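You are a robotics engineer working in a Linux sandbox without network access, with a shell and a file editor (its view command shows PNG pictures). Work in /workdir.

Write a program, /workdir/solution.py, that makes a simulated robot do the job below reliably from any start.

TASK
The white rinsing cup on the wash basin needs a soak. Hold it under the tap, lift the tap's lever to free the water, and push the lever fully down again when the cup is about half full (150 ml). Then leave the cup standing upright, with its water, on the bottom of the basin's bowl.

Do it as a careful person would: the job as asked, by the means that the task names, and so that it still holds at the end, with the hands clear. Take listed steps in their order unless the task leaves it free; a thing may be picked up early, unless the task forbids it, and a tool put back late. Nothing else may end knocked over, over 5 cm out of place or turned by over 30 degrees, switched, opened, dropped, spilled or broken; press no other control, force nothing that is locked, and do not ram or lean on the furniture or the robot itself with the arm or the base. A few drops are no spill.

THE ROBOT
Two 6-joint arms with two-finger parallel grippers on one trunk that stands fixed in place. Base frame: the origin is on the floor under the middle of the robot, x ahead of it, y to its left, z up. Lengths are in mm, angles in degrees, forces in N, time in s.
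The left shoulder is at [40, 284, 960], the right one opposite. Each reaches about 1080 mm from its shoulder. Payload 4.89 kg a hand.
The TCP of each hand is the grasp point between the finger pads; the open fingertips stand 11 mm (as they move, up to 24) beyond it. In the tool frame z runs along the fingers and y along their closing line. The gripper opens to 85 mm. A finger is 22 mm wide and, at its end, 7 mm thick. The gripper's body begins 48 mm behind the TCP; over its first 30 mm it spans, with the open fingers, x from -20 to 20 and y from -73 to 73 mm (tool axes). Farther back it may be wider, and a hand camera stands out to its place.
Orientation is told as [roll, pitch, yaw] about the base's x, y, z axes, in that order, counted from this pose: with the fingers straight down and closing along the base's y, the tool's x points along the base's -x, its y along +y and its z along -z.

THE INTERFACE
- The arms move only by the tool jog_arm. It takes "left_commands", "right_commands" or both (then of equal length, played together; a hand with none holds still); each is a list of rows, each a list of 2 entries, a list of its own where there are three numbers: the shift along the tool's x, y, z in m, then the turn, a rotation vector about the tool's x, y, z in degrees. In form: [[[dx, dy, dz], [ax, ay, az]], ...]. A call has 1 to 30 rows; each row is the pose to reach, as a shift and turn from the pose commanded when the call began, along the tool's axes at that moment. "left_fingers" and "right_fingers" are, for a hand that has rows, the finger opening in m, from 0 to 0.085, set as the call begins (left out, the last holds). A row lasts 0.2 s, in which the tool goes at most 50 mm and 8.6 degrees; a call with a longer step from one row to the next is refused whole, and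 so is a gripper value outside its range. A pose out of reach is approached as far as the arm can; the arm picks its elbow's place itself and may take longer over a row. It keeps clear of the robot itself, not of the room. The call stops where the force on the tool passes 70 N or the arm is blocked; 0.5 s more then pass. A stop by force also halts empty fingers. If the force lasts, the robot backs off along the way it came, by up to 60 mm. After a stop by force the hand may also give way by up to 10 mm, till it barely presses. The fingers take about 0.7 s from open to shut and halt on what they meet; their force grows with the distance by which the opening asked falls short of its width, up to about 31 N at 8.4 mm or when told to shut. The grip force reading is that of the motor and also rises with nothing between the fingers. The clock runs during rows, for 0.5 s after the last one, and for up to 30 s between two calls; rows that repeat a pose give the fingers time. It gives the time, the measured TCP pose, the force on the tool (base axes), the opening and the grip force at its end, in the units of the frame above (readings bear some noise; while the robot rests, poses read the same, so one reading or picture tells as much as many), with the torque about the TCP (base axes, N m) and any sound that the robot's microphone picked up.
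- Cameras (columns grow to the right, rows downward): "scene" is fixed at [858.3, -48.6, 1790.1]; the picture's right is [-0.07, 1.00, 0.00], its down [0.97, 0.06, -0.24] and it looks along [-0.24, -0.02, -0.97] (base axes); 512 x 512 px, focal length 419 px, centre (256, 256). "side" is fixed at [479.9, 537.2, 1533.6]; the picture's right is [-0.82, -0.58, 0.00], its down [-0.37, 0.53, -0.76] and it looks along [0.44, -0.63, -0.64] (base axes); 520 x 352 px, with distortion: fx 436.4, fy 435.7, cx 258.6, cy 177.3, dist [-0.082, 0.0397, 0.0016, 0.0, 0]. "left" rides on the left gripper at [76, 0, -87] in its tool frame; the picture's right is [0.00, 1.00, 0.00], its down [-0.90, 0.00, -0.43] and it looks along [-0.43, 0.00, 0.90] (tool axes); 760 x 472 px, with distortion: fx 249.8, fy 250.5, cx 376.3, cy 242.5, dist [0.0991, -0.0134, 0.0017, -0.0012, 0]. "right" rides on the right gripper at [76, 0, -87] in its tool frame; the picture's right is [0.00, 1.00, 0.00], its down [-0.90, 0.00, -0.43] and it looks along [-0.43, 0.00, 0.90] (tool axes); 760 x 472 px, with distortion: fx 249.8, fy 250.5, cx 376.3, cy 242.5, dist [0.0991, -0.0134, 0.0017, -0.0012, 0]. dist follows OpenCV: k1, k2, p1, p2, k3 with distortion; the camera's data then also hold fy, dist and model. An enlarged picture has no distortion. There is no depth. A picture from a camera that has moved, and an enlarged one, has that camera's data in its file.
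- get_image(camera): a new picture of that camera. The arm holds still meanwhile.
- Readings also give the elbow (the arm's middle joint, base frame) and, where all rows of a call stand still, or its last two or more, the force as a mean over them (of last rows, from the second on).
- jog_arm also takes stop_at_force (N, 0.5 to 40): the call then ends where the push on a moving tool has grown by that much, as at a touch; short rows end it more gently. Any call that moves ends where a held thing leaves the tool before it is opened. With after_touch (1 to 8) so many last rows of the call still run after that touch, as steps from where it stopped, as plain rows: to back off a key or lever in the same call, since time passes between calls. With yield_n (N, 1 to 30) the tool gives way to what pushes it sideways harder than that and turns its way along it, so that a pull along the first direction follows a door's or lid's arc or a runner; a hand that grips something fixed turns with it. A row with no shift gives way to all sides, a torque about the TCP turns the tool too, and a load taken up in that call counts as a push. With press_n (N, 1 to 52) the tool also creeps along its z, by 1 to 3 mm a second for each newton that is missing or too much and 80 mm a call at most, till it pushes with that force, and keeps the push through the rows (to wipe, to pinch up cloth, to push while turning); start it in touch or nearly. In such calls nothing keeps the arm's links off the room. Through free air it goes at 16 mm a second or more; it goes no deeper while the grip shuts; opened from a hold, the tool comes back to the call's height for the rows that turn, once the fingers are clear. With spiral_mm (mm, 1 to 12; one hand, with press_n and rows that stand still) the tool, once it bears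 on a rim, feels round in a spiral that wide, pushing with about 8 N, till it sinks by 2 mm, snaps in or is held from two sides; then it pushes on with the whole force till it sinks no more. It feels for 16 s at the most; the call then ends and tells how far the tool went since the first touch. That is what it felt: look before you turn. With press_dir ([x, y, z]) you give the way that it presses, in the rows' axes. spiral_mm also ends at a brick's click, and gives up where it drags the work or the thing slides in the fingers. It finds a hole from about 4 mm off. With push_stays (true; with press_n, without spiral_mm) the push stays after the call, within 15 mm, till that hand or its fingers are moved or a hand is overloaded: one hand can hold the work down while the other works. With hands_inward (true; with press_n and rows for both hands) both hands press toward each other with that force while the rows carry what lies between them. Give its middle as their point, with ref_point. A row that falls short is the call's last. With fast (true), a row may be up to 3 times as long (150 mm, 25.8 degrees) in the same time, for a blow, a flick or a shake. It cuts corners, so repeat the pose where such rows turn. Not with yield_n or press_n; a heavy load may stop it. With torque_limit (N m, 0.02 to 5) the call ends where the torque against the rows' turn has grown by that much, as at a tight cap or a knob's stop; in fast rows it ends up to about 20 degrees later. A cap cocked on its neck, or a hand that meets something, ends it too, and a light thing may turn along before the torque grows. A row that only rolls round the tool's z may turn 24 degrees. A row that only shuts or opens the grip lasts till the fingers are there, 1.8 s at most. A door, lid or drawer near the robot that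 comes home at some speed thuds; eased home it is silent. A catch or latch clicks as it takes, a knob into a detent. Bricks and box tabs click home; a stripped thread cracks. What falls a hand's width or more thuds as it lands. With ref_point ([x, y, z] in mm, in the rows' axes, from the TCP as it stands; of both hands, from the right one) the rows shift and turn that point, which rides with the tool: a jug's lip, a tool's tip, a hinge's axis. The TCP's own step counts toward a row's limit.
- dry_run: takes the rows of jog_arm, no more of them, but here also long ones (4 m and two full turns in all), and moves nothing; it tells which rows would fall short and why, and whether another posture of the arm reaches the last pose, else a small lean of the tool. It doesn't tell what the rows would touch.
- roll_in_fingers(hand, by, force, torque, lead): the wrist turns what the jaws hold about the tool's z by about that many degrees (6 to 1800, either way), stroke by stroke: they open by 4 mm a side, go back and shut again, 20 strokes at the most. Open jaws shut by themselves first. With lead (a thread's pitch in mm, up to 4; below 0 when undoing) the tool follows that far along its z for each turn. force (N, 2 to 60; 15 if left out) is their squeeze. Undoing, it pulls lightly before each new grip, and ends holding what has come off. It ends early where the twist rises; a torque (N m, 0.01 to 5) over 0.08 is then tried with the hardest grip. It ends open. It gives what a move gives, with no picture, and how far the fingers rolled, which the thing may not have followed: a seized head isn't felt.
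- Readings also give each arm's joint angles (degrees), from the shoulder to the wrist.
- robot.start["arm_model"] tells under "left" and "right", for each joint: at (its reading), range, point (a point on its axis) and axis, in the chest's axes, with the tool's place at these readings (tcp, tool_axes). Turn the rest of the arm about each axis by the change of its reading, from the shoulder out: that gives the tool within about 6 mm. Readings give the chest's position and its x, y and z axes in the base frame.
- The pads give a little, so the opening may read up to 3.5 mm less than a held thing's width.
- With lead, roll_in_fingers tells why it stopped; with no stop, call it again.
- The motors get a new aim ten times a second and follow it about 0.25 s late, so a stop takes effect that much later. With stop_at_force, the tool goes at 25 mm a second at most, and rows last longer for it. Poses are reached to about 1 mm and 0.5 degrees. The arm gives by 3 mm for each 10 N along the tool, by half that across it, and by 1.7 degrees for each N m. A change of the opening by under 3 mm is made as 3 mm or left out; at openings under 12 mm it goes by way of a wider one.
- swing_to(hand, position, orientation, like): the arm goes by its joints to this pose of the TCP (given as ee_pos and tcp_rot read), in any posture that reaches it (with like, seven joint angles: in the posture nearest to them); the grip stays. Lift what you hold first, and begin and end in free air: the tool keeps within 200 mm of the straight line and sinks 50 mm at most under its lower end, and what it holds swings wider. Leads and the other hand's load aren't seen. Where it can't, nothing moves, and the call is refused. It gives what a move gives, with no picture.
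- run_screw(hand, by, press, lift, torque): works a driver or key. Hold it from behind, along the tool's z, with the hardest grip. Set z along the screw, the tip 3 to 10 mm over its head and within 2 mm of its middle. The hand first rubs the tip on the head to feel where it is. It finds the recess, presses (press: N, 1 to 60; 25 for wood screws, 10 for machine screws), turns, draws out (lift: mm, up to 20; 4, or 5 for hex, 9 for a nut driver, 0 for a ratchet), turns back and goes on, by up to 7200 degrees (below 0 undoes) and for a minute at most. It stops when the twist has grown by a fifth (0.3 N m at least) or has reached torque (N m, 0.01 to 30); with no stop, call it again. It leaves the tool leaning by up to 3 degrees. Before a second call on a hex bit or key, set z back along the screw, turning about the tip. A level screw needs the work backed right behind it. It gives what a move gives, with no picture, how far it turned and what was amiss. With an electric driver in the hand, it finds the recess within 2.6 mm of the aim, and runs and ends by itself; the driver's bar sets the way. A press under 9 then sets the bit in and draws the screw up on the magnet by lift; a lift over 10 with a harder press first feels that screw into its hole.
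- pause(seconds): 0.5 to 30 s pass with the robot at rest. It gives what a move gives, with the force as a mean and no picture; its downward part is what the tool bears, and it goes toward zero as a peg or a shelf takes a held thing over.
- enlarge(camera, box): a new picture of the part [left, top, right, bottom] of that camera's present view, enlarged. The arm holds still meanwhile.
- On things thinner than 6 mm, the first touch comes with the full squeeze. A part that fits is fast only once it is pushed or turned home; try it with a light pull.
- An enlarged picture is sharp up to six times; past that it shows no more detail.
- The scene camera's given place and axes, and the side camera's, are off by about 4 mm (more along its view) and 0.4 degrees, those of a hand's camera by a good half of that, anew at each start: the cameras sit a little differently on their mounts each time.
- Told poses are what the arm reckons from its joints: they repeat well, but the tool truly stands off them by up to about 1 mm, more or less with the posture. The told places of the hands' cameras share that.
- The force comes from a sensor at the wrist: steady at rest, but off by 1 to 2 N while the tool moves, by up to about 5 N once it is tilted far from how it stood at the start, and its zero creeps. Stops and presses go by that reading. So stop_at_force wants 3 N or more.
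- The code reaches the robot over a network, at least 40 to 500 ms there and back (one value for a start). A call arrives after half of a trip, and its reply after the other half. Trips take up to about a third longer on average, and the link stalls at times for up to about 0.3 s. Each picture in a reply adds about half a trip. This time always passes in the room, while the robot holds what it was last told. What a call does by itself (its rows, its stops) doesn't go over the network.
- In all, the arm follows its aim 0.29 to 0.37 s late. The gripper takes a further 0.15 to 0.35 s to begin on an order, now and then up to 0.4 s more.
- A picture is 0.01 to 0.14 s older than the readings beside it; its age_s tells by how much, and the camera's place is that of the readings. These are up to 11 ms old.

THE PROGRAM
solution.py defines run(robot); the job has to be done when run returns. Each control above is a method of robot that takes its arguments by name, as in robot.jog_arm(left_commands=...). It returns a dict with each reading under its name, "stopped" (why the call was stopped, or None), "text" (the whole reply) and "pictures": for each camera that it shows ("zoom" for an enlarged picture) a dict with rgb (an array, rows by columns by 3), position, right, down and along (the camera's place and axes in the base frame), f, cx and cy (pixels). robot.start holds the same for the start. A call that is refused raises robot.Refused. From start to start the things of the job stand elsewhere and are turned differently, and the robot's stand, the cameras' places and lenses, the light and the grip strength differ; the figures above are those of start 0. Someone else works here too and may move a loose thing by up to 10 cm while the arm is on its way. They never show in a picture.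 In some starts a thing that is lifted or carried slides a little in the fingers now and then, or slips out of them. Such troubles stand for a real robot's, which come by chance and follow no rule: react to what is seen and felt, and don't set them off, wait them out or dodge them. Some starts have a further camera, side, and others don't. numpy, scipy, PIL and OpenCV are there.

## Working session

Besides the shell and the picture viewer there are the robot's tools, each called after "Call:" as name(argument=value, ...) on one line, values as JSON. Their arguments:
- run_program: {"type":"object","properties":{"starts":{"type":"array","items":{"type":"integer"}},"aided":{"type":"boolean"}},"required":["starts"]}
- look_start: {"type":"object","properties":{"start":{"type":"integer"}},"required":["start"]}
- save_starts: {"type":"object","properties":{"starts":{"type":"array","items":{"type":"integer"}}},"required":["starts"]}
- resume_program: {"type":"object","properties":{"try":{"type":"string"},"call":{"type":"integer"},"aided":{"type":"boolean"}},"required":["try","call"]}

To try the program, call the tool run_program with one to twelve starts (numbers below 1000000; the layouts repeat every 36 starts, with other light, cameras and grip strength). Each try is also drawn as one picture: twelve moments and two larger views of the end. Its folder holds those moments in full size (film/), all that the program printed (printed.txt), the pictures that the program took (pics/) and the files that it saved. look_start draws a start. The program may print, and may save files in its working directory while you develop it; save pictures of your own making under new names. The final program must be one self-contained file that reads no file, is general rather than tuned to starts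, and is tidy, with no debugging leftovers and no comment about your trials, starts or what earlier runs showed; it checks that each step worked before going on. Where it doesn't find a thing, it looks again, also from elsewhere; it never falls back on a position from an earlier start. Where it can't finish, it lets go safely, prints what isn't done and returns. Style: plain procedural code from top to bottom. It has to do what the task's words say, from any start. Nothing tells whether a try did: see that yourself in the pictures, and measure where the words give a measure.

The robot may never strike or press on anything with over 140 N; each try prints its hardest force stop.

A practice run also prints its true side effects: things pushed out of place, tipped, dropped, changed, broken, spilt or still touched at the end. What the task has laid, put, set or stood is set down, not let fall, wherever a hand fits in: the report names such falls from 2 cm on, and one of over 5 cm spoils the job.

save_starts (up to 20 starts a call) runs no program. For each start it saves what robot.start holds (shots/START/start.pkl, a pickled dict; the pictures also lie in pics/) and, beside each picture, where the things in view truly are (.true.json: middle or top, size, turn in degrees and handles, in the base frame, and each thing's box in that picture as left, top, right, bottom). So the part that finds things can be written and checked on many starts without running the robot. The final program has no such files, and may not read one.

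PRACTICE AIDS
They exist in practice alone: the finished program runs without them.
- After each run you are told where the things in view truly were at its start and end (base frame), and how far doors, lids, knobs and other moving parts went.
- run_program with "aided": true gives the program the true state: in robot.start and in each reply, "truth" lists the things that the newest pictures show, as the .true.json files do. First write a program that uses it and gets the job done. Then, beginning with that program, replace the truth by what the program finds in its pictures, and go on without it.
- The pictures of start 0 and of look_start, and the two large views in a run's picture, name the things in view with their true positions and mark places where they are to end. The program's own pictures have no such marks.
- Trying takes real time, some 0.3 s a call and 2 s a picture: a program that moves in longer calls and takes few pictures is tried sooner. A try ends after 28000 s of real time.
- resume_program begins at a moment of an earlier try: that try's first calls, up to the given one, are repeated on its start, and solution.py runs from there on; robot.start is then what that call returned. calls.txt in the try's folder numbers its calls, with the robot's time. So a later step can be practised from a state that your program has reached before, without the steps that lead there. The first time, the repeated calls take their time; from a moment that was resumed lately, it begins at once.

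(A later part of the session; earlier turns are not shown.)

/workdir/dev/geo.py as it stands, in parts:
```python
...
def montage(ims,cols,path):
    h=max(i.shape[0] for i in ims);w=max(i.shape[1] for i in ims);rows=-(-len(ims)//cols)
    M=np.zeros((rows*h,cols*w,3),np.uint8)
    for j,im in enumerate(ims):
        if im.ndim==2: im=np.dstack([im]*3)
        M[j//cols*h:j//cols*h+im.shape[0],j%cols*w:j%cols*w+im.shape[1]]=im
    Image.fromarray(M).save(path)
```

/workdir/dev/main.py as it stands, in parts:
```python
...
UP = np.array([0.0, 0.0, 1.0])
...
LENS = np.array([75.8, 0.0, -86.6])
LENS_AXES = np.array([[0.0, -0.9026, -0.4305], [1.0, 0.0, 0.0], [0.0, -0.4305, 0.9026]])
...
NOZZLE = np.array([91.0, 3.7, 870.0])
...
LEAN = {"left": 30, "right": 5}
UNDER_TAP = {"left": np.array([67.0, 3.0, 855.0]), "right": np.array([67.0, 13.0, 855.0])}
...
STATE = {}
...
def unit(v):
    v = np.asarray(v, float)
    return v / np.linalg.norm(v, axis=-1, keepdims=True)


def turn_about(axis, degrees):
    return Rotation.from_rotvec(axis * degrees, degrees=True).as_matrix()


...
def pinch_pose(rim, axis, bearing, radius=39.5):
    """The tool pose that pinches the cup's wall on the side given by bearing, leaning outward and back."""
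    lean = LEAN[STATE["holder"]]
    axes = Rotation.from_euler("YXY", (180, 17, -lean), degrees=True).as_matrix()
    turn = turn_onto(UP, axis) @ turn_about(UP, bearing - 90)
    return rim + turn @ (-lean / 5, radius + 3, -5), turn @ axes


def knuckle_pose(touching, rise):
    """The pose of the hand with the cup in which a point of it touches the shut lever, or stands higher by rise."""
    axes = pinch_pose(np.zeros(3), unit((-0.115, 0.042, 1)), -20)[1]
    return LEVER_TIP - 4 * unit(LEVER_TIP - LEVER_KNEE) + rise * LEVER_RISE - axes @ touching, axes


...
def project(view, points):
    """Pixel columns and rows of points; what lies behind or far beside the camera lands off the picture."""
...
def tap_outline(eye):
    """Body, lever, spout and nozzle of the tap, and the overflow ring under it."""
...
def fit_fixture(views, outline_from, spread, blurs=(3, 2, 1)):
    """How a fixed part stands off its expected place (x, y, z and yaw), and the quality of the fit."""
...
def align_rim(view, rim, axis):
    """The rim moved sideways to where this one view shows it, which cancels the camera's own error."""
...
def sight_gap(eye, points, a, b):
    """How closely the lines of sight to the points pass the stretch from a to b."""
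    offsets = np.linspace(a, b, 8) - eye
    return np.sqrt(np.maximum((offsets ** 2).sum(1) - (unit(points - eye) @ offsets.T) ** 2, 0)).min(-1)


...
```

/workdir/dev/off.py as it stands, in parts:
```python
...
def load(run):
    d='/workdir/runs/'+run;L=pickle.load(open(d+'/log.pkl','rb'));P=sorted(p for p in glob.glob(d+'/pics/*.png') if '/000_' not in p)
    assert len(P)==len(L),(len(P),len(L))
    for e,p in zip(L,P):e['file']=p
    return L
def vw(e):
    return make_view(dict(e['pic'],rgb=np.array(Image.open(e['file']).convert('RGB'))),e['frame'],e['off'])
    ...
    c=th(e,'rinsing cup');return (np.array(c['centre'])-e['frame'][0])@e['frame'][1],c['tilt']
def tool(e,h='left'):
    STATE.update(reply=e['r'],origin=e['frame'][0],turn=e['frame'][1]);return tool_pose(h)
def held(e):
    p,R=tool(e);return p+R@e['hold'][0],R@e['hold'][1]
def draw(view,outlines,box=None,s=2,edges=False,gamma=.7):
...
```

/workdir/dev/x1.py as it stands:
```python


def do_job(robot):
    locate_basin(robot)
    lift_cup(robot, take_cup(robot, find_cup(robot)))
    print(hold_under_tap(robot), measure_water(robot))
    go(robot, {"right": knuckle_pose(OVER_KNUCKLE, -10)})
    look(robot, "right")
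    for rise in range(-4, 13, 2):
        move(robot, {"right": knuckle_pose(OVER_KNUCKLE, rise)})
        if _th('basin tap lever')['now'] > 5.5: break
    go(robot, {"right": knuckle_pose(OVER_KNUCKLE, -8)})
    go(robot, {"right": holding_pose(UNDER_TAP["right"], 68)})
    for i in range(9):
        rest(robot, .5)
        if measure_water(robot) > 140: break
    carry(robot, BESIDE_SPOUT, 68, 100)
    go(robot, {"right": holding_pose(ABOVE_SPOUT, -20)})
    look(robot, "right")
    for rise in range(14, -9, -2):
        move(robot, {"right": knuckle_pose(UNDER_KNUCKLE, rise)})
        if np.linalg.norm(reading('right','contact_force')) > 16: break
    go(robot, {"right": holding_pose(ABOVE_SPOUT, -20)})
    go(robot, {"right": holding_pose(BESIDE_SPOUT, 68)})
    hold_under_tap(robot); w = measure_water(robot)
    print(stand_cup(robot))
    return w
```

```bash
cd /workdir/dev
cut -c1-210 ../runs/022_start16/debug.txt | grep -v "image reply"
```

```text
== locate_basin
    mount_error [2.04 0.01 2.55] 0.15s
    mount_error [ 2.07  1.31 -1.24] 0.10s
    search_basin [ 505.33 -641.     10.52  -44.4 ] 1.83s
    shift_basin (array([ 4.33, -3.  , 10.52]), np.float64(0.6)) 0.00s
#1 t5.6 jog R [32.2, -47.9, 969.8] F[0.6, 1.4, 0.1] w85.3 cup ([173.2, 77.1, 868.0], 0) lever -0.0 collar -0.0 
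#3 t8.9 jog R [40.8, 140.1, 970.6] F[-0.3, 1.2, -1.1] w85.3 cup ([173.2, 77.1, 868.0], 0) lever -0.0 collar -0.0 
    fit_fixture whole_basin_outline [ -6.58  -1.58 -11.05  -0.61] q 0.27 0.40s
    shift_basin (array([-1.48,  0.48, -0.53]), np.float64(-0.01)) 0.00s
== find_cup
#5 t12.5 jog R [32.3, -47.4, 969.4] F[0.8, 1.4, -0.5] w85.3 cup ([173.2, 77.1, 868.0], 0) lever -0.0 collar -0.0 
#7 t15.7 jog R [40.3, 139.8, 971.2] F[-0.9, 0.9, -1.0] w85.3 cup ([173.2, 77.1, 868.0], 0) lever -0.0 collar -0.0 
    fit_cup n2 rim [174.8   76.57 914.24] tilt 1.7 q 0.47 err [-1.16 -0.88 -2.27] true tilt 0 0.19s
    fit_cup n2 rim [ -9.58  -8.61 773.24] tilt 11.3 q 0.14 0.10s
== take_cup
#9 t18.5 jog R [174.4, 119.3, 951.6] F[-0.4, 0.3, -0.2] w36.5 cup ([173.2, 77.1, 868.0], 0) lever -0.0 collar -0.0 
    fit_cup n1 rim [173.57  78.13 915.86] tilt 1.2 q 0.55 err [-0.22 -0.25 -0.66] true tilt 0 0.06s
    fit_cup n1 rim [ 15.31   7.3  771.57] tilt 15.3 q 0.06 0.05s
#11 t21.2 jog R [172.2, 120.7, 911.0] F[-0.8, 0.3, -0.2] w36.5 cup ([173.2, 77.1, 868.0], 0) lever -0.0 collar -0.0 
    fit_cup n1 rim [173.98  78.11 915.81] tilt 0.9 q 0.55 err [-0.09 -0.22 -0.71] true tilt 0 0.06s
    fit_cup n1 rim [ -2.14   2.66 774.09] tilt 3.9 q 0.04 0.05s
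#13 t23.7 jog R [172.4, 120.7, 910.4] F[-0.2, 0.8, -0.7] w8.4 cup ([171.8, 79.9, 868.0], 1) lever 0.0 collar -0.0 
== lift_cup
#14 t25.6 jog R [169.2, 158.6, 912.2] F[-0.9, 0.0, -0.3] w8.4 cup ([169.0, 118.1, 870.0], 0) lever 0.0 collar -0.0 
#15 t26.9 jog R [162.4, 158.4, 927.2] F[-0.4, 0.4, -1.2] w8.4 cup ([161.9, 118.1, 885.0], 0) lever 0.0 collar -0.0 
    fit_cup n1 rim [162.62 119.17 932.93] tilt 1.0 q 0.56 err [-0.45 -0.49 -0.59] true tilt 0 0.12s
    fit_cup n1 rim [162.52 119.22 933.08] tilt 1.0 q 0.58 err [-0.51 -0.42 -0.44] true tilt 0 0.05s
#17 t29.7 jog R [46.3, 139.2, 923.9] F[-0.4, -0.1, -0.7] w8.4 cup ([38.9, 99.7, 880.0], 1) lever 0.0 collar -0.0 
#18 t32.2 jog R [34.3, 51.6, 853.0] F[-0.6, 0.1, -0.7] w8.4 cup ([18.4, 14.1, 810.0], 0) lever 0.0 collar -0.0 
== hold_under_tap
    fit_cup n1 rim [ 20.85  14.21 856.59] tilt 0.3 q 0.45 err [ 0.87 -0.74 -1.94] true tilt 0 0.13s
    fit_cup n1 rim [ 21.23  13.96 856.28] tilt 0.4 q 0.49 err [ 1.1  -0.96 -2.25] true tilt 0 0.08s
#20 t34.5 jog R [80.6, 50.6, 851.8] F[-0.5, 0.4, -0.5] w8.4 cup ([65.8, 13.4, 808.0], 1) lever 0.0 collar -0.0 
    fit_cup n1 rim [ 67.46  13.22 855.46] tilt 0.1 q 0.50 err [ 0.3  -0.81 -2.06] true tilt 0 0.09s
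    fit_cup n1 rim [ 67.46  13.22 855.48] tilt 0.1 q 0.50 err [ 0.3  -0.83 -2.05] true tilt 0 0.05s
    fit_cup n1 rim [ 67.37  13.25 855.33] tilt 0.1 q 0.49 err [ 0.2  -0.85 -2.2 ] true tilt 0 0.10s
    fit_cup n1 rim [ 67.44  13.24 855.3 ] tilt 0.1 q 0.49 err [ 0.27 -0.88 -2.23] true tilt 0 0.05s
    water_in 0 0.12s
#24 t39.3 jog R [98.0, 79.1, 854.3] F[-0.2, -0.3, 0.0] w8.4 cup ([63.6, 90.5, 807.0], 6) lever 0.0 collar -0.0 
#26 t40.5 jog R [98.9, 76.3, 859.6] F[0.0, -0.4, -0.3] w8.4 cup ([64.3, 88.4, 812.0], 6) lever 0.0 collar -0.0 
#27 t41.6 jog R [99.4, 75.5, 861.3] F[0.2, -0.2, -0.4] w8.4 cup ([65.1, 87.7, 814.0], 6) lever 0.0 collar -0.0 
#28 t42.7 jog R [99.7, 74.8, 862.8] F[0.4, -0.1, -0.5] w8.4 cup ([65.1, 86.3, 816.0], 6) lever 0.0 collar -0.0 
#29 t43.8 jog R [99.7, 73.7, 863.9] F[0.4, 2.2, -1.6] w8.4 cup ([65.1, 84.9, 817.0], 6) lever 0.8 collar 0.3 
#30 t44.9 jog R [99.4, 72.9, 865.9] F[0.3, 1.1, -0.9] w8.4 cup ([65.1, 84.9, 819.0], 6) lever 2.3 collar 0.4 
#31 t46.0 jog R [100.2, 71.7, 867.4] F[0.1, 3.3, -2.2] w8.4 cup ([65.8, 84.1, 820.0], 6) lever 3.5 collar 1.1 
#32 t47.1 jog R [100.1, 71.0, 869.3] F[1.0, 3.5, -2.6] w8.4 cup ([65.8, 82.7, 822.0], 6) lever 5.5 collar 1.2 
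#33 t48.2 jog R [100.7, 70.4, 870.7] F[0.8, 2.5, -3.2] w8.4 cup ([66.5, 82.0, 824.0], 6) lever 7.6 collar 2.0 
#34 t49.3 jog R [98.5, 77.7, 855.7] F[0.2, -0.3, 0.3] w8.4 cup ([64.3, 89.8, 809.0], 6) lever 7.6 collar 2.1 
#35 t53.2 jog R [79.8, 50.0, 851.4] F[-0.4, 0.3, -0.7] w8.4 cup ([65.1, 12.7, 808.0], 1) lever 7.6 collar 2.1 
#36 t54.3 pau L [-786.9, 546.3, 956.3] F[-0.4, 0.0, -0.2] w85.3 R [79.9, 50.1, 851.4] F[-0.4, 0.1, -1.1] w8.4 cup ([64.3, 13.4, 808.0], 1) lever 7.6 collar 2.1 
    fit_cup n1 rim [ 66.76  12.77 854.72] tilt 0.3 q 0.48 err [ 1.09 -1.17 -1.81] true tilt 1 0.11s
    fit_cup n1 rim [ 66.73  12.79 854.75] tilt 0.3 q 0.48 err [ 1.07 -1.15 -1.78] true tilt 1 0.08s
    water_in 0 0.10s
#39 t56.0 pau L [-786.8, 546.2, 956.3] F[0.0, -0.2, -0.3] w85.3 R [79.9, 50.1, 851.3] F[-0.3, 0.2, -1.2] w8.4 cup ([64.3, 13.4, 808.0], 1) lever 7.6 collar 2.1 
    fit_cup n1 rim [ 66.91  12.64 854.28] tilt 0.4 q 0.52 err [ 1.24 -1.22 -2.25] true tilt 1 0.08s
    fit_cup n1 rim [ 66.87  12.63 854.3 ] tilt 0.4 q 0.52 err [ 1.21 -1.23 -2.23] true tilt 1 0.05s
    water_in 0 0.14s
#42 t57.7 pau L [-786.8, 546.2, 956.3] F[-0.2, -0.2, -0.2] w85.3 R [79.9, 50.1, 851.2] F[-0.5, 0.2, -1.6] w8.4 cup ([64.3, 13.4, 808.0], 1) lever 7.6 collar 2.1 
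    fit_cup n1 rim [ 66.92  12.58 854.22] tilt 0.3 q 0.52 err [ 1.18 -1.3  -2.31] true tilt 1 0.09s
    fit_cup n1 rim [ 66.93  12.52 854.13] tilt 0.3 q 0.52 err [ 1.19 -1.34 -2.39] true tilt 1 0.06s
    water_in 118 0.10s
#45 t59.3 pau L [-786.8, 546.2, 956.3] F[-0.2, -0.1, -0.2] w85.3 R [79.8, 50.0, 851.1] F[-0.4, 0.2, -2.0] w8.4 cup ([64.3, 13.4, 808.0], 1) lever 7.6 collar 2.1 
    fit_cup n1 rim [ 66.81  12.53 854.03] tilt 0.5 q 0.49 err [ 1.23 -1.21 -2.5 ] true tilt 1 0.11s
    fit_cup n1 rim [ 66.76  12.48 854.  ] tilt 0.6 q 0.49 err [ 1.24 -1.24 -2.53] true tilt 1 0.07s
    water_in 159 0.09s
#48 t61.6 jog R [62.6, 112.7, 855.2] F[-0.8, 0.0, -2.4] w8.4 cup ([47.4, 75.7, 812.0], 1) lever 7.6 collar 2.1 
#49 t65.5 jog R [112.7, 68.2, 959.1] F[0.9, 0.1, -1.8] w8.4 cup ([74.2, 81.3, 916.0], 0) lever 7.6 collar 2.1 
#51 t66.8 jog R [136.2, 61.7, 940.9] F[0.1, -0.2, -1.7] w8.4 cup ([101.8, 73.5, 893.0], 7) lever 7.6 collar 2.1 
#52 t67.8 jog R [136.5, 62.5, 939.7] F[-0.2, -0.2, -1.6] w8.4 cup ([102.5, 74.2, 892.0], 7) lever 7.6 collar 2.1 
#53 t69.0 jog R [135.8, 63.3, 937.9] F[0.1, -0.3, -1.8] w8.4 cup ([101.8, 75.0, 890.0], 7) lever 7.6 collar 2.1 
#54 t70.0 jog R [135.2, 64.7, 936.6] F[0.1, -0.4, -0.3] w8.4 cup ([101.8, 76.4, 889.0], 7) lever 7.6 collar 2.1 
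#55 t71.2 jog R [135.2, 65.6, 934.9] F[0.0, 0.3, 1.4] w8.4 cup ([101.8, 77.8, 888.0], 7) lever 6.1 collar 2.6 
#56 t72.2 jog R [134.8, 66.7, 933.3] F[0.9, -0.1, 1.3] w8.4 cup ([101.1, 78.5, 886.0], 7) lever 4.6 collar 2.4 
#57 t73.3 jog R [134.5, 67.7, 931.9] F[1.9, 0.8, 2.5] w8.4 cup ([100.4, 79.2, 884.0], 7) lever 3.1 collar 2.5 
#58 t74.5 jog R [134.0, 68.7, 929.6] F[0.1, 2.0, 2.0] w8.4 cup ([100.4, 80.6, 882.0], 7) lever 1.1 collar 2.3 
#59 t75.6 jog R [134.0, 69.5, 928.6] F[2.1, 1.2, 2.3] w8.4 cup ([99.7, 81.3, 881.0], 7) lever 0.1 collar 2.6 
#60 t76.7 jog R [133.9, 69.6, 928.3] F[0.3, -1.3, 7.2] w8.4 cup ([100.4, 82.0, 881.0], 7) lever -0.0 collar 2.5 
#61 t77.8 jog R [133.8, 69.9, 928.2] F[-1.1, -2.5, 9.4] w8.4 cup ([100.4, 82.0, 880.0], 7) lever -0.0 collar 2.6 
#62 t79.1 jog R [134.1, 70.1, 927.8] F[-2.0, -2.7, 13.6] w8.4 cup ([100.4, 82.0, 880.0], 8) lever -0.0 collar 2.8 
#63 t80.2 jog R [112.4, 69.5, 959.0] F[0.6, -0.2, -2.1] w8.4 cup ([74.2, 82.7, 915.0], 1) lever -0.0 collar 2.6 
#64 t84.0 jog R [62.5, 113.1, 855.4] F[-0.7, -0.1, -2.6] w8.4 cup ([46.7, 76.4, 812.0], 0) lever -0.0 collar 2.6 
== hold_under_tap
    fit_cup n1 rim [ 48.99  75.23 858.26] tilt 0.0 q 0.47 err [ 0.93 -1.85 -2.26] true tilt 0 0.14s
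    fit_cup n1 rim [ 49.    75.21 858.25] tilt 0.0 q 0.48 err [ 0.95 -1.88 -2.28] true tilt 0 0.06s
#66 t86.9 jog R [80.6, 51.4, 852.4] F[-0.6, 0.4, -2.6] w8.4 cup ([65.1, 14.1, 809.0], 0) lever -0.0 collar 2.6 
    fit_cup n1 rim [ 67.34  13.68 855.31] tilt 0.2 q 0.49 err [ 0.98 -1.07 -2.22] true tilt 0 0.09s
    fit_cup n1 rim [ 67.38  13.68 855.29] tilt 0.2 q 0.49 err [ 1.   -1.05 -2.24] true tilt 0 0.06s
    fit_cup n1 rim [ 67.23  13.74 855.32] tilt 0.2 q 0.50 err [ 0.88 -0.99 -2.21] true tilt 0 0.12s
    fit_cup n1 rim [ 67.21  13.77 855.36] tilt 0.2 q 0.50 err [ 0.86 -0.93 -2.17] true tilt 0 0.08s
    water_in 177 0.12s
== stand_cup
#70 t89.7 jog R [33.8, 52.9, 855.2] F[-0.5, -0.2, -2.4] w8.4 cup ([18.4, 15.6, 812.0], 0) lever -0.0 collar 2.6 
    fit_cup n1 rim [ 20.58  15.35 858.11] tilt 0.1 q 0.50 err [ 0.79 -0.83 -2.42] true tilt 0 0.12s
    fit_cup n1 rim [ 20.62  15.46 858.23] tilt 0.1 q 0.50 err [ 0.83 -0.71 -2.3 ] true tilt 0 0.08s
    fit_fixture drain_outline [ 0.18  0.58  0.27 -0.05] q 0.35 0.02s
#72 t92.5 jog R [18.6, 35.6, 794.6] F[-0.5, -0.1, -2.2] w8.4 cup ([-0.7, 0.7, 751.0], 0) lever -0.0 collar 2.6 
    fit_cup n1 rim [  0.63   0.41 797.78] tilt 0.1 q 0.57 err [ 0.05 -1.03 -1.75] true tilt 0 0.08s
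    fit_cup n1 rim [  0.55   0.45 797.84] tilt 0.2 q 0.57 err [ 0.02 -1.   -1.69] true tilt 0 0.06s
#74 t93.9 jog R [18.8, 35.4, 787.4] F[-0.7, 0.5, -2.1] w8.4 cup ([-2.1, 0.7, 744.0], 0) lever -0.0 collar 2.6 
    fit_cup n1 rim [  0.33   0.13 790.65] tilt 0.1 q 0.58 err [ 1.12 -1.23 -1.87] true tilt 0 0.09s
    fit_cup n1 rim [  0.19   0.22 790.78] tilt 0.2 q 0.58 err [ 1.06 -1.13 -1.75] true tilt 0 0.06s
#76 t95.3 jog R [18.5, 36.2, 779.0] F[-0.8, 0.0, -2.3] w8.4 cup ([-1.4, 1.4, 735.0], 0) lever -0.0 collar 2.6 
#77 t97.2 jog R [18.7, 35.6, 767.5] F[-0.9, 0.1, -2.4] w8.4 cup ([-2.1, 0.7, 724.0], 0) lever -0.0 collar 2.6 STOP stopped in row 7 (right hand): the force on the tool changed by as much as was asked; the comma
#78 t98.3 jog R [18.7, 36.0, 767.4] F[0.5, -0.9, 1.4] w8.4 cup ([-2.1, 0.7, 724.0], 0) lever -0.0 collar 2.6 
#79 t101.1 jog R [18.6, 36.0, 767.5] F[-1.1, 0.2, -0.4] w36.0 cup ([-1.4, -0.0, 724.0], 2) lever -0.0 collar 2.6 
#80 t102.8 jog R [18.8, 36.1, 816.1] F[-0.9, 0.0, -0.7] w36.0 cup ([-1.4, -0.0, 724.0], 2) lever -0.0 collar 2.6 
    fit_cup n1 rim [ 154.41 -175.39  916.13] tilt 0.7 q 0.03 0.09s
    fit_cup n1 rim [  0.08  -0.97 771.86] tilt 1.4 q 0.61 err [ 0.13 -0.49 -0.66] true tilt 2 0.08s
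```

View /workdir/runs/022_start16/film.png

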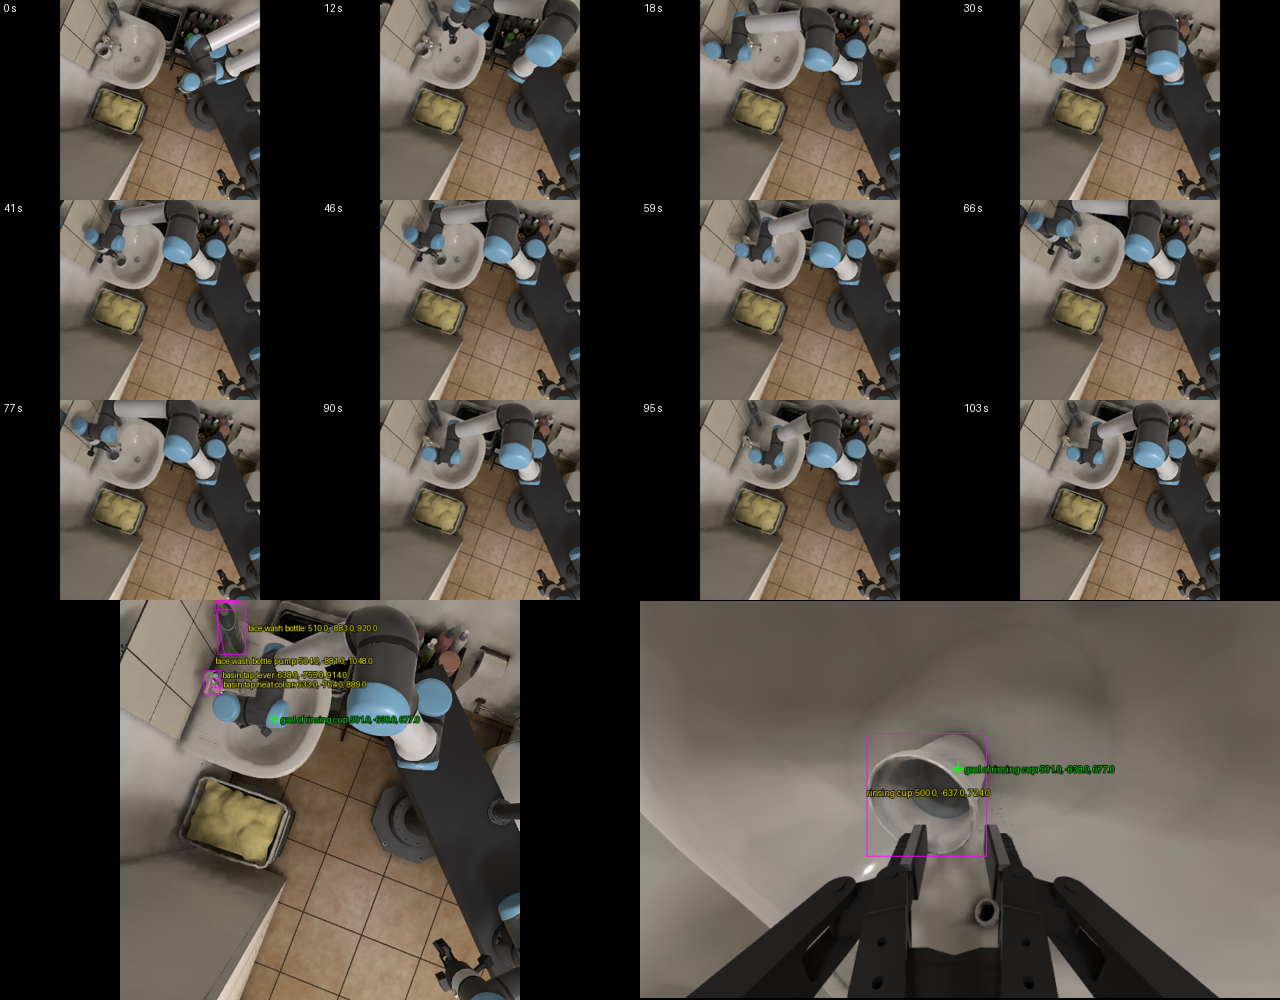

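```bash
cd /workdir/dev; cat > c36.py <<'E'
from off import *
L=load('022_start16');STATE['holder']='right'
print([(i,e['n'],e['step']) for i,e in enumerate(L)])
ims=[]
for i in(10,11,22):
    v=vw(L[i]);ims.append(draw(v,[tap_outline(v['eye'])],None,.55));print(i,fit_fixture([v],tap_outline,(1.5,1.5,1.5,.1),(2,1)))
for i in(13,15,17,19,-7):
    v=vw(L[i]);rim,ax=held(L[i]);u,w=project(v,rim[None,None]);ims.append(draw(v,[],(u[0,0]-130,w[0,0]-90,u[0,0]+130,w[0,0]+70),1.6))
montage(ims,3,'../v/a.png')
E
python c36.py
```

```text
[(0, 2, 'locate_basin'), (1, 4, 'locate_basin'), (2, 6, 'find_cup'), (3, 8, 'find_cup'), (4, 10, 'take_cup'), (5, 12, 'take_cup'), (6, 16, 'lift_cup'), (7, 19, 'hold_under_tap'), (8, 21, 'hold_under_tap'), (9, 22, None), (10, 23, None), (11, 25, None), (12, 37, None), (13, 38, None), (14, 40, None), (15, 41, None), (16, 43, None), (17, 44, None), (18, 46, None), (19, 47, None), (20, 50, None), (21, 65, 'hold_under_tap'), (22, 67, 'hold_under_tap'), (23, 68, None), (24, 69, None), (25, 71, 'stand_cup'), (26, 73, 'stand_cup'), (27, 75, 'stand_cup'), (28, 81, 'stand_cup')]
10 (array([-1.23,  2.5 , -4.06,  0.02]), np.float64(0.017140941622723158))
11 (array([ 0.67, -0.92, -1.77,  0.03]), np.float64(0.1289363823289207))
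22 (array([-1.09,  3.2 , -4.11,  0.04]), np.float64(0.016122810971515755))Traceback (most recent call last):
  File "/workdir/dev/c36.py", line 8, in <module>
    v=vw(L[i]);rim,ax=held(L[i]);u,w=project(v,rim[None,None]);ims.append(draw(v,[],(u[0,0]-130,w[0,0]-90,u[0,0]+130,w[0,0]+70),1.6))
                                                                          ~~~~^^^^^^^^^^^^^^^^^^^^^^^^^^^^^^^^^^^^^^^^^^^^^^^^^^^^^^
  File "/workdir/dev/off.py", line 27, in draw
    im=cv2.resize(np.ascontiguousarray(im[y0:y1,x0:x1]),None,fx=s,fy=s,interpolation=cv2.INTER_CUBIC if s>1 else cv2.INTER_AREA)
cv2.error: OpenCV(4.12.0) /io/opencv/modules/imgproc/src/resize.cpp:4208: error: (-215:Assertion failed) !ssize.empty() in function 'resize'
```

View /workdir/v/a.png

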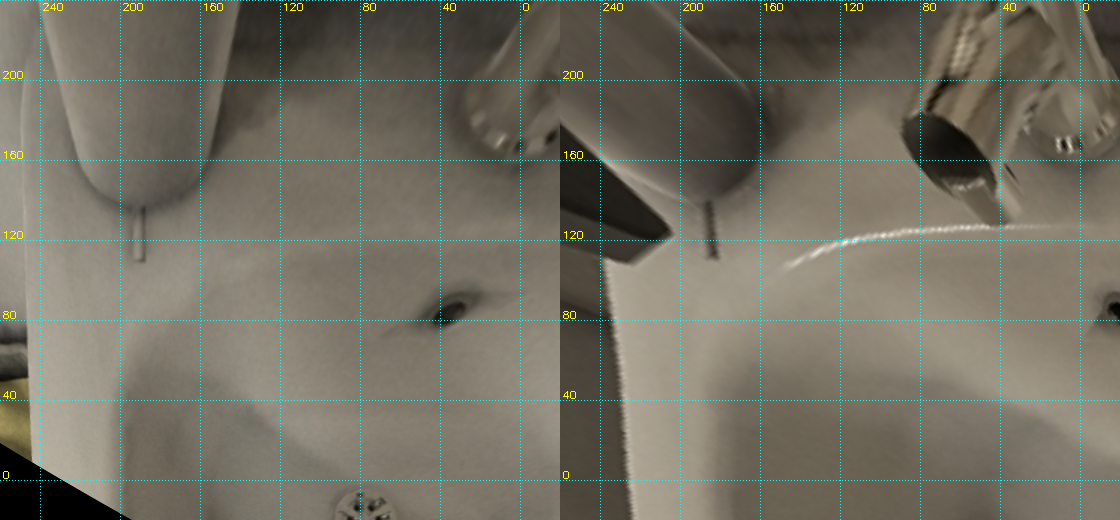

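```bash
cd /workdir/dev; sed -i "s/def tool(e,h='left'):/def tool(e,h=None):\n    h=h or STATE.get('holder','left')/" off.py; echo "STATE['holder']='left'" >> off.py; sed -i 's/^print(\[(i.*$//' c36.py; python c36.py
```

```text
10 (array([-1.23,  2.5 , -4.06,  0.02]), np.float64(0.017140941622723158))
11 (array([ 0.67, -0.92, -1.77,  0.03]), np.float64(0.1289363823289207))
22 (array([-1.09,  3.2 , -4.11,  0.04]), np.float64(0.016122810971515755))
```

View /workdir/v/a.png

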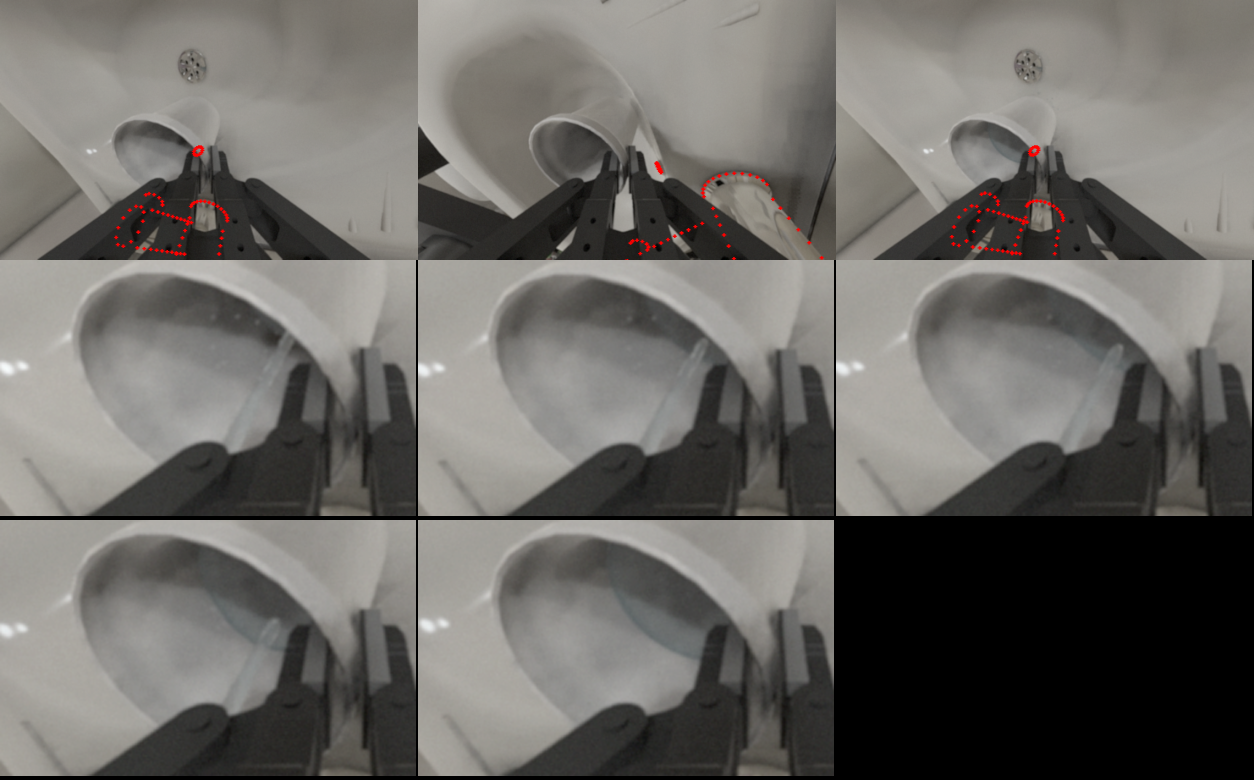

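```bash
cd /workdir/dev; cat > c37.py <<'E'
from off import *
L=load('022_start16');STATE['holder']='right'
def seen_of(view,rim,axis,lo,hi):
    eye=view['eye'];depths=np.arange(10,92,.5);radii=37.5-.066*depths;az=np.arange(lo,hi,1.5)
    outward = turn_about(UP, az[:, None]) @ unit((rim - eye) * (1, 1, 0))
    wall = rim - depths[:, None, None] * axis / axis[2] + radii[:, None, None] * outward
    u, v = project(view, wall)
    mouth = wall + (eye - wall) * (((rim - wall) @ axis) / ((eye - wall) @ axis))[..., None]
    seen=np.linalg.norm(mouth - rim, axis=2) < 37
    for a, b, radius in (((120, 4, 878), (89, 3.7, 890), 13.5), (NOZZLE, NOZZLE + 15 * UP, 10), (NOZZLE, NOZZLE - 70 * UP, 5)):
        seen &= sight_gap(eye, wall, a, b) > radius
    return depths,az,u,v,seen
ims=[]
for i in(10,13,15,17,19,24):
    v=vw(L[i]);rim,ax=held(L[i]);rim=align_rim(v,rim,ax);d,az,u,w,s=seen_of(v,rim,ax,-90,90)
    if i==10:print(v['eye']-rim,d[s.sum(1)>7].max())
    c=cv2.remap(cv2.GaussianBlur(v['rgb'].astype(np.float32),(0,0),.8),u,w,1)+3;b=np.log(c[...,2]/c[...,0]);b=np.clip((b-np.median(b[s]))*700+100,0,255)
    im=np.vstack([np.clip(c*1.5,0,255)*np.where(s,1,.6)[...,None],np.dstack([b*np.where(s,1,.3),b,b])]).astype(np.uint8);ims.append(cv2.resize(im,None,fx=1.7,fy=1.5))
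montage(ims,6,'../v/a.png')
for lean in(5,0,-5,-10):
    LEAN['right']=lean;rim=UNDER_TAP['right'];p,R=pinch_pose(rim,UP,68,37);vv=dict(v,eye=p+R@LENS,axes=R@LENS_AXES);d,az,u,w,s=seen_of(vv,rim,UP,-60,20);print(lean,vv['eye']-rim,d[s.sum(1)>7].max())
E
python c37.py
```

```text
[-54.02  90.39  73.71] 74.5
5 [-54.23  90.17  71.18] 72.0
0 [-45.81  88.96  77.82] 84.5
-5 [-36.93  87.35  83.82] 91.5
-10 [-27.65  85.36  89.15] 91.5
```

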